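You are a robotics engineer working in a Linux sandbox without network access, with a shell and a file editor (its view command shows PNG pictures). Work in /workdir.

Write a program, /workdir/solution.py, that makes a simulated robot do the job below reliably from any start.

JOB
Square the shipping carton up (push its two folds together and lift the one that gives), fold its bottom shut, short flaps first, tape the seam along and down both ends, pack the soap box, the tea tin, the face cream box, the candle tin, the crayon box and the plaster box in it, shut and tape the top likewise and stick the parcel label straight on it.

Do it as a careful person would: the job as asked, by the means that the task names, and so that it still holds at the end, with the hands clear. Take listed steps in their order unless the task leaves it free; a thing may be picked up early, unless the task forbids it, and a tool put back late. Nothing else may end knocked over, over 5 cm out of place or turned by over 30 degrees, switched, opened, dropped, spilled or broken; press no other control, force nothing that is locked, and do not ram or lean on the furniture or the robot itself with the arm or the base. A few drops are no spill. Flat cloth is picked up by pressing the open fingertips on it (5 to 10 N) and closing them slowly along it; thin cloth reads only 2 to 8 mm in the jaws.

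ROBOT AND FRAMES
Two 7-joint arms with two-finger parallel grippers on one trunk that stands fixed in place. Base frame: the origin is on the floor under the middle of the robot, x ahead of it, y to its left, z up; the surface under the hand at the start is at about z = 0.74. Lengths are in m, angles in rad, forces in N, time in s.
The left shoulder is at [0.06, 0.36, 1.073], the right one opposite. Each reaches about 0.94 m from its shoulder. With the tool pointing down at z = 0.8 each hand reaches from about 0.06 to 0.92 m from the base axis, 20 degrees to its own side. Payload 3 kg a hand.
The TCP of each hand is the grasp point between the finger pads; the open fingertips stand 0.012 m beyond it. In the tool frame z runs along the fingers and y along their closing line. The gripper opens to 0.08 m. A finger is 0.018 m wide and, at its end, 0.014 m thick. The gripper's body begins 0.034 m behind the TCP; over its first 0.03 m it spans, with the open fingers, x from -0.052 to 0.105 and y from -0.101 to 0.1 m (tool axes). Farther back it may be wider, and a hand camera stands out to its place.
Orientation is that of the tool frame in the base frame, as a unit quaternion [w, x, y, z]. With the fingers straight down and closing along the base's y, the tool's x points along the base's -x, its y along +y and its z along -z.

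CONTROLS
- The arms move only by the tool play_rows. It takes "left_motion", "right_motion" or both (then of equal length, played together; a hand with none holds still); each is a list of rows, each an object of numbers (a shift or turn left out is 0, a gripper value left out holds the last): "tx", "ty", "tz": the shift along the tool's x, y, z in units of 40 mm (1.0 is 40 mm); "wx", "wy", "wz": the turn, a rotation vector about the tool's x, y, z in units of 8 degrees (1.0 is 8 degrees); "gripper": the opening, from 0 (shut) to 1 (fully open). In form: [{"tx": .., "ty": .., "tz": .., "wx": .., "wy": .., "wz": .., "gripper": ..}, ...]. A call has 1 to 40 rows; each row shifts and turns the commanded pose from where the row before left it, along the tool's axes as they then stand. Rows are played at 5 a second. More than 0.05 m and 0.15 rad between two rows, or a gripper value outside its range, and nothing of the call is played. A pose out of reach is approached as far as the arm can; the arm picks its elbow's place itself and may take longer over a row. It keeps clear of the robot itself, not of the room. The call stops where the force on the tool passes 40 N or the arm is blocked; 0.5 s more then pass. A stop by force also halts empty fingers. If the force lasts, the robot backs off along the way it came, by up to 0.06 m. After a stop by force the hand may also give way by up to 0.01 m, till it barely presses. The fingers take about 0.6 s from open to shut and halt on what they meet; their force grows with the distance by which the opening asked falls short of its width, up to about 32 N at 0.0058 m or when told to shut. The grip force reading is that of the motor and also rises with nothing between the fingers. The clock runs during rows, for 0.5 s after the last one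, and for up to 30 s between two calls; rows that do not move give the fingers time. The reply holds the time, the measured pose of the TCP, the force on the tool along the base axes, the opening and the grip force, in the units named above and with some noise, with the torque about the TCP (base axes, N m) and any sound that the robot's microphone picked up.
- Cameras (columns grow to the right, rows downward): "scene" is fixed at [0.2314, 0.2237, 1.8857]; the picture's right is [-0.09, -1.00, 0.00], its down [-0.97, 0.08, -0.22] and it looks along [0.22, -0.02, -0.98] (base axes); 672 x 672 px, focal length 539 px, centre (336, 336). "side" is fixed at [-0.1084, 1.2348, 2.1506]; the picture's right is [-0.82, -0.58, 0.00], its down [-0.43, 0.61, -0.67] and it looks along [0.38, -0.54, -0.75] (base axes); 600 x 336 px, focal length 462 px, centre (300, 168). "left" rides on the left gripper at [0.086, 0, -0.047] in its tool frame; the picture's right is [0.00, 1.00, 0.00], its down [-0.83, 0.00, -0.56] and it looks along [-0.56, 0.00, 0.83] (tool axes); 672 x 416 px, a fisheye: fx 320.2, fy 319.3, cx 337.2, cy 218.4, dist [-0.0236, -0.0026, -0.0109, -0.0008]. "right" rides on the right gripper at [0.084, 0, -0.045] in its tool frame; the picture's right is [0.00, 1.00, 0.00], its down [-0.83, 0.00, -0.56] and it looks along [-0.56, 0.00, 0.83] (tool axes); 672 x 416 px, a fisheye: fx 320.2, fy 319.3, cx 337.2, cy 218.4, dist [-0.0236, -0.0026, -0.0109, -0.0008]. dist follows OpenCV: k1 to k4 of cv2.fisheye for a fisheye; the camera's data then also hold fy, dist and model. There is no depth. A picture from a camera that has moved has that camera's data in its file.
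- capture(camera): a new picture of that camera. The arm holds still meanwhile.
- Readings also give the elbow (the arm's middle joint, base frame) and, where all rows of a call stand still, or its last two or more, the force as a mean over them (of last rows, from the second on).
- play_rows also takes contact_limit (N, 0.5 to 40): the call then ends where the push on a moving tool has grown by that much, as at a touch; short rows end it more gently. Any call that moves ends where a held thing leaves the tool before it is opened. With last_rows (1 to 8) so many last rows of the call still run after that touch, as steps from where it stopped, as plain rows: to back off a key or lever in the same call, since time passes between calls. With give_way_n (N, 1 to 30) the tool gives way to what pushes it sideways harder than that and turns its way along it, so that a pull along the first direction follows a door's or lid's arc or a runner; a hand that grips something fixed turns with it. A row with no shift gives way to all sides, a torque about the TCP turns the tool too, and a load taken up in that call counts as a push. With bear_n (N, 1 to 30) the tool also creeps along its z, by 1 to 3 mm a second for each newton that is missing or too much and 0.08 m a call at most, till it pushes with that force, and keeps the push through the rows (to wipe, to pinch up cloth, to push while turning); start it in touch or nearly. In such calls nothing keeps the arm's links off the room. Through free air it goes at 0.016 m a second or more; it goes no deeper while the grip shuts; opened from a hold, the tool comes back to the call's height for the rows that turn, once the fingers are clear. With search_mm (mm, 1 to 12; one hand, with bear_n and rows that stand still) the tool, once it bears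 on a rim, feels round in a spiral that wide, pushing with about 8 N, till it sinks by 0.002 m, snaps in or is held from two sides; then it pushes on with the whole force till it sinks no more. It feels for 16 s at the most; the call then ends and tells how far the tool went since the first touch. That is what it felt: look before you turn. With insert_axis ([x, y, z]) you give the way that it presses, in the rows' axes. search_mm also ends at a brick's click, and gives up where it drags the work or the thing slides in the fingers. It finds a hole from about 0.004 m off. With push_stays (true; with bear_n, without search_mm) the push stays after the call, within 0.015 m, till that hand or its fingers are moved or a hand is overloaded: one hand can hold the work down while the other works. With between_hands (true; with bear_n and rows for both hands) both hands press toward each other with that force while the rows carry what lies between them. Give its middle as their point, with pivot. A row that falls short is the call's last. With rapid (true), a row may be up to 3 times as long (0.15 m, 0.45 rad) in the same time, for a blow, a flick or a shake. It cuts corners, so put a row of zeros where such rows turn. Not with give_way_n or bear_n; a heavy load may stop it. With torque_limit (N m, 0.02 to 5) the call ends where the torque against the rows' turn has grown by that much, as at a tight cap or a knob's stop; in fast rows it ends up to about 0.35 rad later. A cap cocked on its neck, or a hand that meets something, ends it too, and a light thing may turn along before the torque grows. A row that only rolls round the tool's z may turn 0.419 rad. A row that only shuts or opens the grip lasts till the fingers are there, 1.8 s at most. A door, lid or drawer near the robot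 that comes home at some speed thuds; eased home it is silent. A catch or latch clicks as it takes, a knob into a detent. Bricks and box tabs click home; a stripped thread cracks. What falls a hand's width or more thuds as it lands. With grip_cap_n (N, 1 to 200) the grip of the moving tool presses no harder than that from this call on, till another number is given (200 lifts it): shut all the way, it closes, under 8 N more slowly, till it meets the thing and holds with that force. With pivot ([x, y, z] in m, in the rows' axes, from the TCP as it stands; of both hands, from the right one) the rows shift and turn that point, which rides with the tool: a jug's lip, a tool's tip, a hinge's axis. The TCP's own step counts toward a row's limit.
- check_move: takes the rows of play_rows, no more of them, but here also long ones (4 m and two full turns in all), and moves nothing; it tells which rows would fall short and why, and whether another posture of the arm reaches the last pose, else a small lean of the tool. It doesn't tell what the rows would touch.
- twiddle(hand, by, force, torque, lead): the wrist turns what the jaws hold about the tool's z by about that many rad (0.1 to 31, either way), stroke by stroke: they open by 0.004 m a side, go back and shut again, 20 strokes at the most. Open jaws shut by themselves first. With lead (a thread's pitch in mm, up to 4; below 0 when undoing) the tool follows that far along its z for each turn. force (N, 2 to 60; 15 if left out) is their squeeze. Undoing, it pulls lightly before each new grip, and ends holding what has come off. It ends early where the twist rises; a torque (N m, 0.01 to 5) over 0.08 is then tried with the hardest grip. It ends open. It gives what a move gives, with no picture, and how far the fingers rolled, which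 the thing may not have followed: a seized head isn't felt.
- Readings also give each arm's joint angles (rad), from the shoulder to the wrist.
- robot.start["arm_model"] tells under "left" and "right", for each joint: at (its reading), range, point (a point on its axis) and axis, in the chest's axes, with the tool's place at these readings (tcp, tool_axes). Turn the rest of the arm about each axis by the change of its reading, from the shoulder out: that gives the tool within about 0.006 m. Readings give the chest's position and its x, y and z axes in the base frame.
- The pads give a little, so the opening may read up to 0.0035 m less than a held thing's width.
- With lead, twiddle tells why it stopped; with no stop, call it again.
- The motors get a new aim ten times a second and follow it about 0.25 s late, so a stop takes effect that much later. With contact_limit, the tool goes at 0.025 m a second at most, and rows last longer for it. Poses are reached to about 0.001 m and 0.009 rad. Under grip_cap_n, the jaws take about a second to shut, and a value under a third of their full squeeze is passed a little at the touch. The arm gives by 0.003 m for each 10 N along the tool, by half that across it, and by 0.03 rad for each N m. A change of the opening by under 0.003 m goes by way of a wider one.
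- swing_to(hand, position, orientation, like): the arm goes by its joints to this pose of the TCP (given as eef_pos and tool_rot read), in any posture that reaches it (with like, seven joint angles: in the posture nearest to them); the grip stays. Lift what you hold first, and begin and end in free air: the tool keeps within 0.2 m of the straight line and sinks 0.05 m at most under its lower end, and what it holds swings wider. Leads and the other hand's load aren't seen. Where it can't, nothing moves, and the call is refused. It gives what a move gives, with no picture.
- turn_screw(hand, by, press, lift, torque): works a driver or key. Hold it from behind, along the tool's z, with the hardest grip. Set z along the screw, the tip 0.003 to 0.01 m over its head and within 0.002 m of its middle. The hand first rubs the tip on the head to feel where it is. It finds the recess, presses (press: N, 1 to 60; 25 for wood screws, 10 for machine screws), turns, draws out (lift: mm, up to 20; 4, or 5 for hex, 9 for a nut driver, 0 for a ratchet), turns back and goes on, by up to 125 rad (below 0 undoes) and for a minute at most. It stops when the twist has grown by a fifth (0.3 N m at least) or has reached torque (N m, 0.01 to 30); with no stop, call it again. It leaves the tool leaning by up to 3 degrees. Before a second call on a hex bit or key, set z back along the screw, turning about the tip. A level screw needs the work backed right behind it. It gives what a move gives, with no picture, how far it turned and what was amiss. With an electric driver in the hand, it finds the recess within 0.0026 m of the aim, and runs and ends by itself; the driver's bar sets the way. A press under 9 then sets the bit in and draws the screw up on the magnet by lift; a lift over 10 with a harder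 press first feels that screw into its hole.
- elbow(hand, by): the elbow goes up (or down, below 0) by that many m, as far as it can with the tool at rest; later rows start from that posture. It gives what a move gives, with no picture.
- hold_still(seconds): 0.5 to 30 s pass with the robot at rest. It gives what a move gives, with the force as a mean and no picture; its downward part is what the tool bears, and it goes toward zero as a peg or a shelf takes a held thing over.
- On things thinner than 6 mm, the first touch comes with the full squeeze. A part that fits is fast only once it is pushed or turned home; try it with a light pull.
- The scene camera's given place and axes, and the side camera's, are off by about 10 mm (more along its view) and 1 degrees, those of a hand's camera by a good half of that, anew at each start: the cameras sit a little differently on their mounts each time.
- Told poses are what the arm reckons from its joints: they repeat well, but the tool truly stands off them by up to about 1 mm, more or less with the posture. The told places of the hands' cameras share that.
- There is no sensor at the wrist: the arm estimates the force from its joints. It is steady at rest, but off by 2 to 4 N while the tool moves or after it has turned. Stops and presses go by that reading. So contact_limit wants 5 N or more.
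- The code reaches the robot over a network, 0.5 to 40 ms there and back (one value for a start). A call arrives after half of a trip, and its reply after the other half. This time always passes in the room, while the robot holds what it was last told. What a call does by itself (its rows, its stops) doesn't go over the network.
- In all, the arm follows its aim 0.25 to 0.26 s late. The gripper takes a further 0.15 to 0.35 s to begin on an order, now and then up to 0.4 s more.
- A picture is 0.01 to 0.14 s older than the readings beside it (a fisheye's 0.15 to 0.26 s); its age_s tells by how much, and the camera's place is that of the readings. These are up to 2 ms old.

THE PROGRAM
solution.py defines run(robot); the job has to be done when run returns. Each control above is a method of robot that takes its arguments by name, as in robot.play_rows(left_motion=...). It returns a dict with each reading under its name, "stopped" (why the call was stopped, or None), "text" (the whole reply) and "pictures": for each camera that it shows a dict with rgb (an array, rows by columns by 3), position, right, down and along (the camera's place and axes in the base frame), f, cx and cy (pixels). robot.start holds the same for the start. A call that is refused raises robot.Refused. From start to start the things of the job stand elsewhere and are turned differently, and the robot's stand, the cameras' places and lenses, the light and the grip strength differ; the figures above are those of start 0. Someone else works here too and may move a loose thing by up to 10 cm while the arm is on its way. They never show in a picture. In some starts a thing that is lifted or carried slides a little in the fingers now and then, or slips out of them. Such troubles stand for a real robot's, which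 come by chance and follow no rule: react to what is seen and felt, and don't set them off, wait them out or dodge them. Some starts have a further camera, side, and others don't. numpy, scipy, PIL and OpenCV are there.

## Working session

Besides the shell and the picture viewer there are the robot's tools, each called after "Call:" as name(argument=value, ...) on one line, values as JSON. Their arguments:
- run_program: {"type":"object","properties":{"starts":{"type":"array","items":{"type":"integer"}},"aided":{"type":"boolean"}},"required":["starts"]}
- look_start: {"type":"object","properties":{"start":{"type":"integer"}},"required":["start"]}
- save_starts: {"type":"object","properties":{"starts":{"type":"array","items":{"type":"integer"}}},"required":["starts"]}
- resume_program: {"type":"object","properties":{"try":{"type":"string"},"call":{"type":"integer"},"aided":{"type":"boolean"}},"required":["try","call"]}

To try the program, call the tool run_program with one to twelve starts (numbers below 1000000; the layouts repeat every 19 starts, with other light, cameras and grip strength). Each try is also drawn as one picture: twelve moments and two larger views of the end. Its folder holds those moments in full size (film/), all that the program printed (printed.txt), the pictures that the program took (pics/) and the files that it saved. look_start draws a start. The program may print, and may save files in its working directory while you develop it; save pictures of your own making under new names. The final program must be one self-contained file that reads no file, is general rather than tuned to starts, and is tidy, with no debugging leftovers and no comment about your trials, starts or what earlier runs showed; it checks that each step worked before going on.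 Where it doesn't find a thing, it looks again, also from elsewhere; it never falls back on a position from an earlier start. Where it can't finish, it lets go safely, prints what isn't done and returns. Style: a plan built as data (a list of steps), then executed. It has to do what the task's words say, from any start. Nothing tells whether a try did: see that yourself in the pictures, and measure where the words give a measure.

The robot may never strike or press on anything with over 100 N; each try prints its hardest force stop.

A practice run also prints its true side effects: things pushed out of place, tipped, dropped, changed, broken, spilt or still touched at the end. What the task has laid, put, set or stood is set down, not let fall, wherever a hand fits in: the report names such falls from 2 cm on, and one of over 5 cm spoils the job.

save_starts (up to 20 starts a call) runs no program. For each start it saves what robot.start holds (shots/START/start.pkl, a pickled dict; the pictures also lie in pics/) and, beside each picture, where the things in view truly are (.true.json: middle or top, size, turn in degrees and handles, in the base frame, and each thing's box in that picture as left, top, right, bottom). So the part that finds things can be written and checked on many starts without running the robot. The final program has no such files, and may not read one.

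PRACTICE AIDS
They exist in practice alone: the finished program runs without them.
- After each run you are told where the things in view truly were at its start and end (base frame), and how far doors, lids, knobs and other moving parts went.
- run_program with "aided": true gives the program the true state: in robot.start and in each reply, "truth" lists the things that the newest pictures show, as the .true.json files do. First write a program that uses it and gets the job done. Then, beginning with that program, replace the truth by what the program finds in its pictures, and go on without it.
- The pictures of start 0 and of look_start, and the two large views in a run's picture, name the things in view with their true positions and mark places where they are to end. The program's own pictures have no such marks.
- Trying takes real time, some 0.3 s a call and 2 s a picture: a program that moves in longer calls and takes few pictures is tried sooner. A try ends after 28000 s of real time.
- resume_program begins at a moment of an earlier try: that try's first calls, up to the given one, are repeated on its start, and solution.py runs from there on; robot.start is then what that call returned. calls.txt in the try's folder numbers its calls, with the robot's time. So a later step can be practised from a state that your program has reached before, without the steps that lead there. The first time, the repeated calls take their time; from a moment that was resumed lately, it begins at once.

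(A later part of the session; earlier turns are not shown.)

Call:
run_program(starts=[4,6,8,12], aided=true)

```text
start 4: the program ran to its end; ended at 39 s after 26 calls; force stops 0; side effects: none; picture: runs/029_start4/film.png
truly, at the start (base frame, m): shipping carton middle [0.602, 0.167, 0.742], turned -97.0 degrees; soap box middle [0.665, 0.49, 0.758], turned 11.0 degrees; shipping carton inside top [0.558, 0.173, 0.828], turned -97.0 degrees; tea tin middle [0.764, 0.504, 0.765], turned 28.0 degrees; face cream box middle [0.863, 0.518, 0.765], turned 4.0 degrees; candle tin middle [0.677, 0.405, 0.761], turned -27.0 degrees; crayon box middle [0.776, 0.419, 0.754], turned 6.0 degrees; plaster box middle [0.875, 0.433, 0.757], turned 12.0 degrees; parcel label middle [0.722, -0.429, 0.815], turned -79.0 degrees; shipping carton back wall middle [0.582, -0.001, 0.752], turned to 178.0 degrees (shut 90.0, open 0.0); shipping carton back bottom flap middle [0.488, 0.01, 0.752], turned to 0.0 degrees (shut 90.0, open 0.0); shipping carton right bottom flap middle [0.488, -0.025, 0.745], turned to -0.0 degrees (shut 90.0, open 0.0); shipping carton back top flap middle [0.675, -0.012, 0.752], turned to 0.0 degrees (shut 90.0, open 0.0); shipping carton front bottom flap middle [0.509, 0.179, 0.742], turned to 0.0 degrees (shut 90.0, open 0.0); shipping carton left wall middle [0.606, 0.202, 0.749], turned to 2.0 degrees (shut 90.0, open 0.0); shipping carton front top flap middle [0.695, 0.156, 0.742], turned to 0.0 degrees (shut 90.0, open 0.0)
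truly, at the end (base frame, m): shipping carton middle [0.595, 0.12, 0.742], turned -97.0 degrees; soap box middle [0.665, 0.49, 0.758], turned 11.0 degrees; shipping carton inside top [0.551, 0.125, 0.828], turned -97.0 degrees; tea tin middle [0.764, 0.504, 0.765], turned 28.0 degrees; face cream box middle [0.863, 0.518, 0.765], turned 4.0 degrees; candle tin middle [0.677, 0.405, 0.761], turned -27.0 degrees; crayon box middle [0.776, 0.419, 0.754], turned 6.0 degrees; plaster box middle [0.875, 0.433, 0.757], turned 12.0 degrees; parcel label middle [0.722, -0.429, 0.815], turned -79.0 degrees; shipping carton back wall middle [0.595, 0.117, 0.915], turned to 91.1 degrees (shut 90.0, open 0.0); shipping carton back top flap middle [0.688, 0.106, 0.915], turned to 0.0 degrees (shut 90.0, open 0.0); shipping carton back bottom flap middle [0.502, 0.128, 0.915], turned to 0.0 degrees (shut 90.0, open 0.0); shipping carton right wall middle [0.58, -0.002, 0.829], turned to 88.9 degrees (shut 90.0, open 0.0); shipping carton right top flap middle [0.669, -0.013, 0.828], turned to -0.0 degrees (shut 90.0, open 0.0); shipping carton right bottom flap middle [0.491, 0.008, 0.828], turned to -0.0 degrees (shut 90.0, open 0.0); picking tray middle [0.77, 0.461, 0.747], turned 8.0 degrees
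truly, parts that move: shipping carton back wall turns from 90 (shut) to 0 (open) degrees: 178 at the start, 45 to 178 on the way, 91.1 at the end; shipping carton back bottom flap turns from 90 (shut) to 0 (open) degrees: 0 at the start, 0 to 0 on the way, 0 at the end; shipping carton right bottom flap turns from 90 (shut) to 0 (open) degrees: -0 at the start, -0 to -0 on the way, -0 at the end; shipping carton back top flap turns from 90 (shut) to 0 (open) degrees: 0 at the start, 0 to 0 on the way, 0 at the end; shipping carton front bottom flap turns from 90 (shut) to 0 (open) degrees: 0 at the start, 0 to 0.1 on the way, 0.1 at the end; shipping carton left wall turns from 90 (shut) to 0 (open) degrees: 2 at the start, 2 to 135 on the way, 88.9 at the end; shipping carton front top flap turns from 90 (shut) to 0 (open) degrees: 0 at the start, 0 to 0.1 on the way, 0.1 at the end; shipping carton left bottom flap turns from 90 (shut) to 0 (open) degrees: 0 at the start, 0 to 0 on the way, 0 at the end

start 6: the program ran to its end; ended at 37 s after 36 calls; force stops 1, the hardest at 40 N; side effects: parcel label is still touched; parcel back bottom is still touched; picture: runs/029_start6/film.png
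truly, at the start (base frame, m): shipping carton middle [0.483, 0.16, 0.742], turned -90.0 degrees; soap box middle [0.446, 0.473, 0.758], turned 41.0 degrees; shipping carton inside top [0.438, 0.16, 0.828], turned -90.0 degrees; tea tin middle [0.525, 0.534, 0.765], turned 58.0 degrees; face cream box middle [0.604, 0.595, 0.765], turned 34.0 degrees; candle tin middle [0.498, 0.405, 0.761], turned 3.0 degrees; crayon box middle [0.577, 0.466, 0.754], turned 36.0 degrees; plaster box middle [0.656, 0.527, 0.757], turned 42.0 degrees; parcel label middle [0.532, -0.38, 0.815], turned -90.0 degrees; shipping carton back wall middle [0.483, -0.01, 0.752], turned to 178.0 degrees (shut 90.0, open 0.0); picking tray middle [0.551, 0.5, 0.747], turned 38.0 degrees; shipping carton back bottom flap middle [0.389, -0.01, 0.752], turned to 0.0 degrees (shut 90.0, open 0.0); shipping carton back top flap middle [0.577, -0.01, 0.752], turned to 0.0 degrees (shut 90.0, open 0.0); shipping carton left wall middle [0.483, 0.195, 0.749], turned to 2.0 degrees (shut 90.0, open 0.0); shipping carton front bottom flap middle [0.389, 0.16, 0.742], turned to 0.0 degrees (shut 90.0, open 0.0); shipping carton front top flap middle [0.577, 0.16, 0.742], turned to 0.0 degrees (shut 90.0, open 0.0)
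truly, at the end (base frame, m): shipping carton middle [0.485, 0.162, 0.744], turned -91.0 degrees; soap box middle [0.446, 0.473, 0.758], turned 41.0 degrees; shipping carton inside top [0.44, 0.161, 0.83], turned -91.0 degrees; tea tin middle [0.525, 0.534, 0.765], turned 58.0 degrees; face cream box middle [0.604, 0.595, 0.765], turned 34.0 degrees; candle tin middle [0.498, 0.405, 0.761], turned 3.0 degrees; crayon box middle [0.577, 0.466, 0.754], turned 36.0 degrees; plaster box middle [0.656, 0.527, 0.757], turned 42.0 degrees; parcel label middle [0.393, -0.004, 0.778], turned 1.0 degrees; shipping carton right bottom flap middle [0.393, -0.042, 0.743], turned to 0.0 degrees (shut 90.0, open 0.0); shipping carton back bottom flap middle [0.39, -0.007, 0.751], turned to 0.4 degrees (shut 90.0, open 0.0); shipping carton back wall middle [0.484, -0.008, 0.751], turned to 178.0 degrees (shut 90.0, open 0.0); shipping carton front bottom flap middle [0.391, 0.163, 0.743], turned to 0.0 degrees (shut 90.0, open 0.0); shipping carton left bottom flap middle [0.395, 0.198, 0.751], turned to 0.0 degrees (shut 90.0, open 0.0); shipping carton back top flap middle [0.577, -0.009, 0.751], turned to 0.0 degrees (shut 90.0, open 0.0); blue tape gun middle [0.498, -0.225, 0.769], turned 0.0 degrees
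truly, parts that move: shipping carton back wall turns from 90 (shut) to 0 (open) degrees: 178 at the start, 178 to 178 on the way, 178 at the end; shipping carton back bottom flap turns from 90 (shut) to 0 (open) degrees: 0 at the start, 0 to 0.4 on the way, 0.4 at the end; shipping carton back top flap turns from 90 (shut) to 0 (open) degrees: 0 at the start, 0 to 0 on the way, 0 at the end; shipping carton left wall turns from 90 (shut) to 0 (open) degrees: 2 at the start, 2 to 2 on the way, 2 at the end; shipping carton front bottom flap turns from 90 (shut) to 0 (open) degrees: 0 at the start, 0 to 0 on the way, 0 at the end; shipping carton front top flap turns from 90 (shut) to 0 (open) degrees: 0 at the start, 0 to 0 on the way, 0 at the end; shipping carton left bottom flap turns from 90 (shut) to 0 (open) degrees: 0 at the start, 0 to 0 on the way, 0 at the end; shipping carton right bottom flap turns from 90 (shut) to 0 (open) degrees: -0 at the start, -0 to -0 on the way, 0 at the end

start 8: the program ran to its end; ended at 33 s after 40 calls; force stops 0; side effects: parcel label is still touched; picture: runs/029_start8/film.png
truly, at the start (base frame, m): shipping carton middle [0.512, 0.142, 0.742], turned -85.0 degrees; soap box middle [0.451, 0.469, 0.758], turned 17.0 degrees; shipping carton inside top [0.468, 0.138, 0.828], turned -85.0 degrees; tea tin middle [0.548, 0.493, 0.765], turned 34.0 degrees; face cream box middle [0.645, 0.516, 0.765], turned 10.0 degrees; candle tin middle [0.471, 0.385, 0.761], turned -21.0 degrees; crayon box middle [0.568, 0.409, 0.754], turned 12.0 degrees; plaster box middle [0.665, 0.433, 0.757], turned 18.0 degrees; parcel label middle [0.589, -0.378, 0.815], turned -85.0 degrees; shipping carton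 back top flap middle [0.62, -0.019, 0.752], turned to 0.0 degrees (shut 90.0, open 0.0); carton leaflet middle [0.864, 0.066, 0.873], turned -94.0 degrees; shipping carton front top flap middle [0.606, 0.15, 0.742], turned to 0.0 degrees (shut 90.0, open 0.0); shipping carton back wall middle [0.527, -0.027, 0.752], turned to 178.0 degrees (shut 90.0, open 0.0); picking tray middle [0.558, 0.451, 0.747], turned 14.0 degrees; shipping carton left top flap middle [0.599, 0.185, 0.749], turned to 0.0 degrees (shut 90.0, open 0.0); shipping carton left wall middle [0.509, 0.177, 0.749], turned to 2.0 degrees (shut 90.0, open 0.0)
truly, at the end (base frame, m): soap box middle [0.451, 0.469, 0.758], turned 17.0 degrees; shipping carton inside top [0.468, 0.138, 0.828], turned -85.0 degrees; tea tin middle [0.548, 0.493, 0.765], turned 34.0 degrees; face cream box middle [0.645, 0.516, 0.765], turned 10.0 degrees; candle tin middle [0.471, 0.385, 0.761], turned -21.0 degrees; crayon box middle [0.568, 0.409, 0.754], turned 12.0 degrees; plaster box middle [0.665, 0.433, 0.757], turned 18.0 degrees; parcel label middle [0.438, -0.038, 0.775], turned 4.0 degrees; shipping carton back bottom flap middle [0.433, -0.035, 0.751], turned to 0.4 degrees (shut 90.0, open 0.0); shipping carton back wall middle [0.527, -0.027, 0.752], turned to 178.0 degrees (shut 90.0, open 0.0); shipping carton front bottom flap middle [0.419, 0.134, 0.742], turned to 0.0 degrees (shut 90.0, open 0.0); shipping carton left bottom flap middle [0.42, 0.169, 0.749], turned to 0.0 degrees (shut 90.0, open 0.0); blue tape gun middle [0.546, -0.216, 0.769], turned 2.0 degrees; shipping carton back top flap middle [0.62, -0.019, 0.752], turned to 0.0 degrees (shut 90.0, open 0.0); shipping carton left wall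 middle [0.51, 0.177, 0.749], turned to 2.0 degrees (shut 90.0, open 0.0); shipping carton left top flap middle [0.599, 0.185, 0.749], turned to 0.0 degrees (shut 90.0, open 0.0)
truly, parts that move: shipping carton back top flap turns from 90 (shut) to 0 (open) degrees: 0 at the start, 0 to 0 on the way, 0 at the end; shipping carton front top flap turns from 90 (shut) to 0 (open) degrees: 0 at the start, 0 to 0 on the way, 0 at the end; shipping carton back wall turns from 90 (shut) to 0 (open) degrees: 178 at the start, 178 to 178 on the way, 178 at the end; shipping carton left top flap turns from 90 (shut) to 0 (open) degrees: 0 at the start, 0 to 0 on the way, 0 at the end; shipping carton left wall turns from 90 (shut) to 0 (open) degrees: 2 at the start, 2 to 2 on the way, 2 at the end; shipping carton back bottom flap turns from 90 (shut) to 0 (open) degrees: 0 at the start, 0 to 0.4 on the way, 0.4 at the end; shipping carton right bottom flap turns from 90 (shut) to 0 (open) degrees: -0 at the start, -0 to -0 on the way, -0 at the end; shipping carton front bottom flap turns from 90 (shut) to 0 (open) degrees: 0 at the start, 0 to 0 on the way, 0 at the end

start 12: the program ran to its end; ended at 5 s after 41 calls; force stops 0; side effects: none; picture: runs/029_start12/film.png
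truly, at the start (base frame, m): shipping carton middle [0.573, 0.151, 0.742], turned -93.0 degrees; soap box middle [0.839, 0.378, 0.758], turned 170.0 degrees; shipping carton inside top [0.529, 0.153, 0.828], turned -93.0 degrees; tea tin middle [0.741, 0.399, 0.765], turned -173.0 degrees; face cream box middle [0.643, 0.421, 0.765], turned 163.0 degrees; candle tin middle [0.857, 0.461, 0.761], turned 132.0 degrees; crayon box middle [0.76, 0.483, 0.754], turned 165.0 degrees; plaster box middle [0.662, 0.505, 0.757], turned 171.0 degrees; parcel label middle [0.641, -0.369, 0.815], turned -101.0 degrees; shipping carton back bottom flap middle [0.47, -0.013, 0.752], turned to 0.0 degrees (shut 90.0, open 0.0); shipping carton back wall middle [0.563, -0.019, 0.752], turned to 178.0 degrees (shut 90.0, open 0.0); shipping carton left bottom flap middle [0.485, 0.191, 0.749], turned to 0.0 degrees (shut 90.0, open 0.0); shipping carton left wall middle [0.575, 0.186, 0.749], turned to 2.0 degrees (shut 90.0, open 0.0); shipping carton back top flap middle [0.657, -0.024, 0.752], turned to 0.0 degrees (shut 90.0, open 0.0); shipping carton front bottom flap middle [0.48, 0.156, 0.742], turned to 0.0 degrees (shut 90.0, open 0.0); blue tape gun middle [0.586, -0.202, 0.769], turned -9.0 degrees
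truly, at the end (base frame, m): shipping carton middle [0.573, 0.151, 0.742], turned -93.0 degrees; soap box middle [0.839, 0.378, 0.758], turned 170.0 degrees; shipping carton inside top [0.529, 0.153, 0.828], turned -93.0 degrees; tea tin middle [0.741, 0.399, 0.765], turned -173.0 degrees; face cream box middle [0.643, 0.421, 0.765], turned 163.0 degrees; candle tin middle [0.857, 0.461, 0.761], turned 132.0 degrees; crayon box middle [0.76, 0.483, 0.754], turned 165.0 degrees; plaster box middle [0.662, 0.505, 0.757], turned 171.0 degrees; parcel label middle [0.641, -0.369, 0.815], turned -101.0 degrees; blue tape gun middle [0.586, -0.202, 0.769], turned -9.0 degrees; shipping carton right wall middle [0.561, -0.054, 0.745], turned to 2.0 degrees (shut 90.0, open 0.0); shipping carton right bottom flap middle [0.472, -0.049, 0.745], turned to -0.0 degrees (shut 90.0, open 0.0); shipping carton back wall middle [0.563, -0.019, 0.752], turned to 178.0 degrees (shut 90.0, open 0.0); label feeder middle [0.666, -0.373, 0.777], turned -101.0 degrees; shipping carton back bottom flap middle [0.47, -0.013, 0.752], turned to 0.0 degrees (shut 90.0, open 0.0); shipping carton back top flap middle [0.657, -0.024, 0.752], turned to 0.0 degrees (shut 90.0, open 0.0)
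truly, parts that move: shipping carton back bottom flap turns from 90 (shut) to 0 (open) degrees: 0 at the start, 0 to 0 on the way, 0 at the end; shipping carton back wall turns from 90 (shut) to 0 (open) degrees: 178 at the start, 178 to 178 on the way, 178 at the end; shipping carton left bottom flap turns from 90 (shut) to 0 (open) degrees: 0 at the start, 0 to 0 on the way, 0 at the end; shipping carton left wall turns from 90 (shut) to 0 (open) degrees: 2 at the start, 2 to 2 on the way, 2 at the end; shipping carton back top flap turns from 90 (shut) to 0 (open) degrees: 0 at the start, 0 to 0 on the way, 0 at the end; shipping carton front bottom flap turns from 90 (shut) to 0 (open) degrees: 0 at the start, 0 to 0 on the way, 0 at the end; shipping carton front top flap turns from 90 (shut) to 0 (open) degrees: 0 at the start, 0 to 0 on the way, 0 at the end; shipping carton right wall turns from 90 (shut) to 0 (open) degrees: 2 at the start, 2 to 2 on the way, 2 at the end
```

```bash
cd /workdir; cut -c1-150 runs/029_start4/log.txt | tail -n +8 | head -22; cut -c1-230 runs/029_start12/log.txt | sed 's/every row is in reach/OK/; s/the arm //; s/; short.*//' | tail -n +4 | paste - - - - - ; for s in 6 8; do grep -v '^  ' runs/029_start$s/log.txt | sed "s/'size.*'yaw'//; s/'name.*'centre'//" | uniq | cut -c1-200; grep play runs/029_start$s/log.txt | cut -c1-70; done
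```

```text
  #8 play6 t=9.7 R(0.575,-0.073,0.820) F(2,-17,1) o80 | bw=160 lw=20 C[0.603, 0.168, 0.742] -97/0 
  #9 play8 t=11.8 R(0.578,-0.043,0.874) F(1,-11,5) o80 | bw=138 lw=42 C[0.602, 0.165, 0.742] -97/0 
  #10 hold t=13.3 L(0.618,0.295,0.754) F(0,18,2) o30 R(0.578,-0.043,0.874) F(1,-11,6) o80 | bw=138 lw=42 C[0.602, 0.165, 0.742] -97/0 
  #11 play8 t=15.4 R(0.571,-0.092,0.791) F(2,-0,0) o80 | bw=170 lw=10 C[0.601, 0.159, 0.742] -97/0 
  #12 play4 t=16.7 R(0.575,-0.074,0.815) F(0,-20,4) o80 | bw=161 lw=19 C[0.603, 0.168, 0.742] -97/0 
  #13 play5 t=18.2 R(0.578,-0.046,0.867) F(0,-16,7) o80 | bw=140 lw=40 C[0.603, 0.167, 0.742] -97/0 
  #14 play4 t=19.6 R(0.582,-0.014,0.899) F(-0,-14,12) o80 | bw=125 lw=55 C[0.603, 0.166, 0.742] -97/0 
  #15 play4 t=20.9 R(0.586,0.014,0.917) F(-0,-17,10) o80 | bw=113 lw=67 C[0.603, 0.163, 0.742] -97/0 
  #16 play3 t=22.0 R(0.589,0.037,0.927) F(-1,-16,15) o80 | bw=102 lw=78 C[0.603, 0.154, 0.742] -97/0 
  #17 play3 t=23.1 R(0.591,0.066,0.929) F(1,-3,18) o80 | bw=79 lw=101 C[0.597, 0.116, 0.742] -97/0 
  #19 play7 t=25.8 L(0.642,0.495,0.953) F(0,4,-2) o30 | bw=78 lw=102 C[0.596, 0.116, 0.742] -97/0 
  #20 play2 t=26.7 R(0.594,0.091,0.923) F(3,-1,11) o80 | bw=70 lw=110 C[0.596, 0.116, 0.742] -97/0 
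  #21 play3 t=27.8 R(0.597,0.129,0.905) F(2,-1,3) o80 | bw=56 lw=124 C[0.596, 0.116, 0.742] -97/0 
  #22 play4 t=29.1 R(0.605,0.168,0.884) F(0,-10,25) o80 | bw=45 lw=135 C[0.598, 0.13, 0.742] -97/0 
  #23 hold t=33.6 L(0.642,0.494,0.953) F(-1,5,-2) o30 R(0.605,0.169,0.884) F(1,-9,24) o80 | bw=45 lw=135 C[0.598, 0.131, 0.742] -97/0 
  #24 play11 t=36.4 R(0.588,0.055,0.920) F(4,2,-1) o80 | bw=82 lw=98 C[0.595, 0.12, 0.742] -97/0 
  #25 play2 t=37.4 R(0.586,0.037,0.982) F(2,-1,-1) o80 | bw=90 lw=90 C[0.595, 0.12, 0.742] -97/0 
  #26 hold t=38.9 L(0.642,0.495,0.953) F(-1,4,-2) o30 R(0.586,0.037,0.982) F(2,-1,-2) o80 | bw=91 lw=89 C[0.595, 0.12, 0.742] -97/0 
[[ 1.      0.001   0.      0.0475]
 [-0.001   1.      0.     -0.0013]
 [ 0.      0.      1.      0.    ]
 [ 0.      0.      0.      1.    ]]
0.46 0.84 -65 : row 9, 10 (row 9: would meet the robot's body	0.46 0.84 -58 OK	0.46 0.84 -50 : row 8, 9, 10 (row 8: would meet the robot's body	0.46 0.84 -40 : row 8, 9, 10 (row 8: joint 4, 5, 7 at its end (1 is at the shoulder)	0.46 0.84 -30 : row 7, 8, 9, 10 (row 7: joint 4 at its end (1 is at the shoulder); s
0.46 0.93 -65 OK	0.46 0.93 -58 OK	0.46 0.93 -50 : row 10 (row 10: would meet the robot's body	0.46 0.93 -40 : row 7, 8, 9, 10 (row 7: joint 4 at its end (1 is at the shoulder); s	0.46 0.93 -30 : row 7, 8, 9, 10 (row 7: joint 4 at its end (1 is at the shoulder); s
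0.52 0.84 -65 : row 9, 10 (row 9: would meet the robot's body	0.52 0.84 -58 OK	0.52 0.84 -50 OK	0.52 0.84 -40 : row 8, 9, 10 (row 8: joint 4, 5 at its end (1 is at the shoulder); s	0.52 0.84 -30 : row 8, 9, 10 (row 8: joint 4, 7 at its end (1 is at the shoulder); s
0.52 0.93 -65 : row 10 (row 10: would meet the robot's body	0.52 0.93 -58 OK	0.52 0.93 -50 OK	0.52 0.93 -40 : row 10 (row 10: would meet the robot's body	0.52 0.93 -30 : row 1, 8, 9, 10 (row 1: is stretched
0.58 0.84 -65 : row 8, 9, 10 (row 8: would meet the robot's body	0.58 0.84 -58 : row 10 (row 10: would meet the robot's body	0.58 0.84 -50 : row 10 (row 10: joint 2, 5 at its end (1 is at the shoulder)	0.58 0.84 -40 : row 1, 2, 8, 9, 10 (row 1: is stretched	0.58 0.84 -30 : row 1, 2, 3, 8, 9, 10 (row 1: is stretched
0.58 0.93 -65 : row 9, 10 (row 9: would meet the robot's body	0.58 0.93 -58 OK	0.58 0.93 -50 OK	0.58 0.93 -40 : row 1, 2, 8, 9, 10 (row 1: is stretched	0.58 0.93 -30 : row 1, 2, 3, 8, 9, 10 (row 1: is stretched
0.62 0.84 -65 : row 7, 8, 9, 10 (row 7: joint 6 at its end (1 is at the shoulder); s	0.62 0.84 -58 : row 9, 10 (row 9: would meet the robot's body	0.62 0.84 -50 : row 10 (row 10: joint 2, 5 at its end (1 is at the shoulder)	0.62 0.84 -40 : row 1, 2, 3, 8, 9, 10 (row 1: is stretched	0.62 0.84 -30 : row 1, 2, 3, 4, 8, 9, 10 (row 1: is stretched
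0.62 0.93 -65 OK	0.62 0.93 -58 : row 10 (row 10: would meet the robot's body	0.62 0.93 -50 : row 1 (row 1: is stretched	0.62 0.93 -40 : row 1, 2, 3, 8, 9, 10 (row 1: is stretched	0.62 0.93 -30 : row 1, 2, 3, 4 (row 1: is stretched
dict_keys(['stopped', 'text', 'right hand would fall short', 'truth', 'pictures'])				
6
at {: [0.532, -0.38, 0.815], : -90.0, 'tilt': 0, 'foot_top_z': [0.814, 0.816]}
shut {: [0.533, -0.38, 0.821], : -90.0, 'tilt': 0, 'foot_top_z': [0.815, 0.827]}
pull 0.02 {: [0.52, -0.38, 0.836], : -90.0, 'tilt': 34, 'foot_top_z': [0.815, 0.857]}
pull 0.02 {: [0.52, -0.38, 0.836], : -90.0, 'tilt': 35, 'foot_top_z': [0.815, 0.857]}
pull 0.06 {: [0.498, -0.38, 0.836], : -90.0, 'tilt': 21, 'foot_top_z': [0.815, 0.857]}
pull 0.11 {: [0.46, -0.38, 0.851], : -90.0, 'tilt': 41, 'foot_top_z': [0.815, 0.887]}
over {: [0.393, -0.014, 0.869], : 0.0, 'tilt': 47, 'foot_top_z': [0.829, 0.908]}
over {: [0.393, -0.015, 0.869], : 1.0, 'tilt': 47, 'foot_top_z': [0.829, 0.908]}
low {: [0.394, -0.016, 0.808], : 1.0, 'tilt': 48, 'foot_top_z': [0.768, 0.848]}
low {: [0.394, -0.015, 0.809], : 1.0, 'tilt': 47, 'foot_top_z': [0.769, 0.849]}
low {: [0.394, -0.006, 0.781], : 1.0, 'tilt': 29, 'foot_top_z': [0.753, 0.809]}
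low {: [0.394, -0.006, 0.781], : 1.0, 'tilt': 29, 'foot_top_z': [0.753, 0.808]}
Traceback (most recent call last):
<run_path>.Trouble: stopped in row 1 (right hand): the force on the tool passed its limit at 40 N (the readings are from after the stop); the commanded pose is now the measured one

  #1 play33 t=7.4 R(0.441,-0.379,0.881) F(-2,2,1) o36 | bw=178 C[0.483
  #2 play16 t=11.3 L(0.546,-0.226,0.942) F(-2,0,2) o80 | bw=178 C[0.48
  #3 play2 t=12.2 R(0.442,-0.379,0.821) F(-3,2,0) o36 | bw=178 C[0.483
  #4 play3 t=13.3 R(0.481,-0.379,0.821) F(-3,3,1) o36 | bw=178 C[0.483
  #8 play1 t=15.8 R(0.480,-0.379,0.827) F(-12,1,20) o5 | bw=178 C[0.48
  #12 play2 t=17.8 R(0.472,-0.379,0.836) F(3,2,7) o0 | bw=178 C[0.483,
  #16 play3 t=20.0 R(0.446,-0.379,0.857) F(-1,3,2) o0 | bw=178 C[0.483
  #20 play4 t=22.4 R(0.415,-0.380,0.887) F(-3,2,1) o0 | bw=178 C[0.483
  #24 play33 t=30.7 L(0.339,0.141,0.909) F(-2,0,1) o80 R(0.392,-0.056,
  #28 play4 t=33.2 R(0.393,-0.057,0.849) F(2,2,0) o0 | bw=178 lw=2 C[0
  #32 play3 t=35.4 R(0.393,-0.057,0.809) F(1,0,-1) o0 | bw=178 C[0.483
  #36 play1 t=37.4 R(0.392,-0.056,0.803) F(2,0,5) o0 | bw=178 C[0.485,
    return self.play({hand: path[1:] for hand, path in poses.items()},
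  File "solution.py", line 367, in play
8
at {: [0.589, -0.378, 0.815], : -85.0, 'tilt': 0, 'foot_top_z': [0.814, 0.816]}
shut {: [0.593, -0.378, 0.827], : -85.0, 'tilt': 0, 'foot_top_z': [0.815, 0.839]}
shut {: [0.593, -0.378, 0.828], : -85.0, 'tilt': 0, 'foot_top_z': [0.815, 0.84]}
pull 0.02 {: [0.575, -0.379, 0.842], : -86.0, 'tilt': 48, 'foot_top_z': [0.815, 0.869]}
pull 0.02 {: [0.573, -0.379, 0.843], : -86.0, 'tilt': 49, 'foot_top_z': [0.815, 0.871]}
pull 0.06 {: [0.555, -0.38, 0.837], : -86.0, 'tilt': 21, 'foot_top_z': [0.815, 0.86]}
pull 0.06 {: [0.555, -0.38, 0.838], : -86.0, 'tilt': 21, 'foot_top_z': [0.815, 0.86]}
pull 0.11 {: [0.519, -0.38, 0.853], : -86.0, 'tilt': 41, 'foot_top_z': [0.815, 0.89]}
pull 0.11 {: [0.519, -0.38, 0.853], : -86.0, 'tilt': 42, 'foot_top_z': [0.815, 0.89]}
over {: [0.439, -0.055, 0.865], : 5.0, 'tilt': 57, 'foot_top_z': [0.817, 0.912]}
over {: [0.439, -0.056, 0.864], : 4.0, 'tilt': 59, 'foot_top_z': [0.816, 0.912]}
low {: [0.44, -0.057, 0.804], : 4.0, 'tilt': 60, 'foot_top_z': [0.756, 0.852]}
low {: [0.439, -0.056, 0.804], : 4.0, 'tilt': 59, 'foot_top_z': [0.756, 0.853]}
low {: [0.439, -0.041, 0.783], : 4.0, 'tilt': 30, 'foot_top_z': [0.753, 0.812]}
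low {: [0.438, -0.041, 0.783], : 4.0, 'tilt': 31, 'foot_top_z': [0.753, 0.813]}
low {: [0.438, -0.038, 0.775], : 4.0, 'tilt': 20, 'foot_top_z': [0.753, 0.797]}
  #1 play1 t=1.8 R(0.650,0.041,0.989) F(0,-0,-0) o36 | bw=178 lw=2 C[0
  #3 play16 t=10.0 L(0.605,-0.226,0.944) F(-1,-1,0) o80 | bw=178 C[0.5
  #4 play2 t=10.9 R(0.503,-0.385,0.824) F(-3,0,1) o36 | bw=178 C[0.512
  #5 play3 t=12.1 R(0.543,-0.386,0.824) F(-3,1,0) o36 | bw=178 C[0.512
  #9 play1 t=14.3 R(0.545,-0.385,0.836) F(-4,-2,30) o2 | bw=178 
  #13 play2 t=16.4 R(0.535,-0.384,0.842) F(4,0,14) o0 | bw=178 
  #17 play3 t=18.6 R(0.507,-0.385,0.860) F(-3,0,1) o0 | bw=178 
  #21 play4 t=21.1 R(0.477,-0.385,0.890) F(-3,-1,0) o0 | bw=178 
  #25 play11 t=25.0 L(0.385,0.109,0.909) F(-0,-1,0) o80 R(0.443,-0.087
  #29 play4 t=27.4 R(0.444,-0.087,0.852) F(0,0,0) o0 | bw=178 lw=2 
  #33 play3 t=29.7 R(0.444,-0.087,0.812) F(1,2,1) o0 | bw=178 lw=2 
  #37 play1 t=31.6 R(0.443,-0.087,0.797) F(0,1,0) o0 | bw=178 lw=2 
```

```bash
cd /workdir && ls && wc -l src/*.py dev/*.py
```

```text
build
dev
pics
runs
shots
solution.py
src
start0
   155 src/a_base.py
   335 src/b_arm.py
   255 src/c_view.py
    77 src/d_find.py
    25 src/e_room.py
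   100 src/f_job.py
    49 dev/cam.py
    31 dev/e1.py
    32 dev/e10.py
    23 dev/e11.py
    24 dev/e12.py
    18 dev/e13.py
    17 dev/e14.py
    16 dev/e15.py
    27 dev/e2.py
    37 dev/e3.py
    15 dev/e4.py
    22 dev/e5.py
    19 dev/e6.py
    28 dev/e7.py
    20 dev/e8.py
    41 dev/e9.py
    43 dev/fake.py
   119 dev/kin.py
     9 dev/known.py
    19 dev/lay.py
   150 dev/lib0.py
     6 dev/load.py
    18 dev/mont.py
    33 dev/wrap.py
    78 dev/x1.py
  1841 total
```

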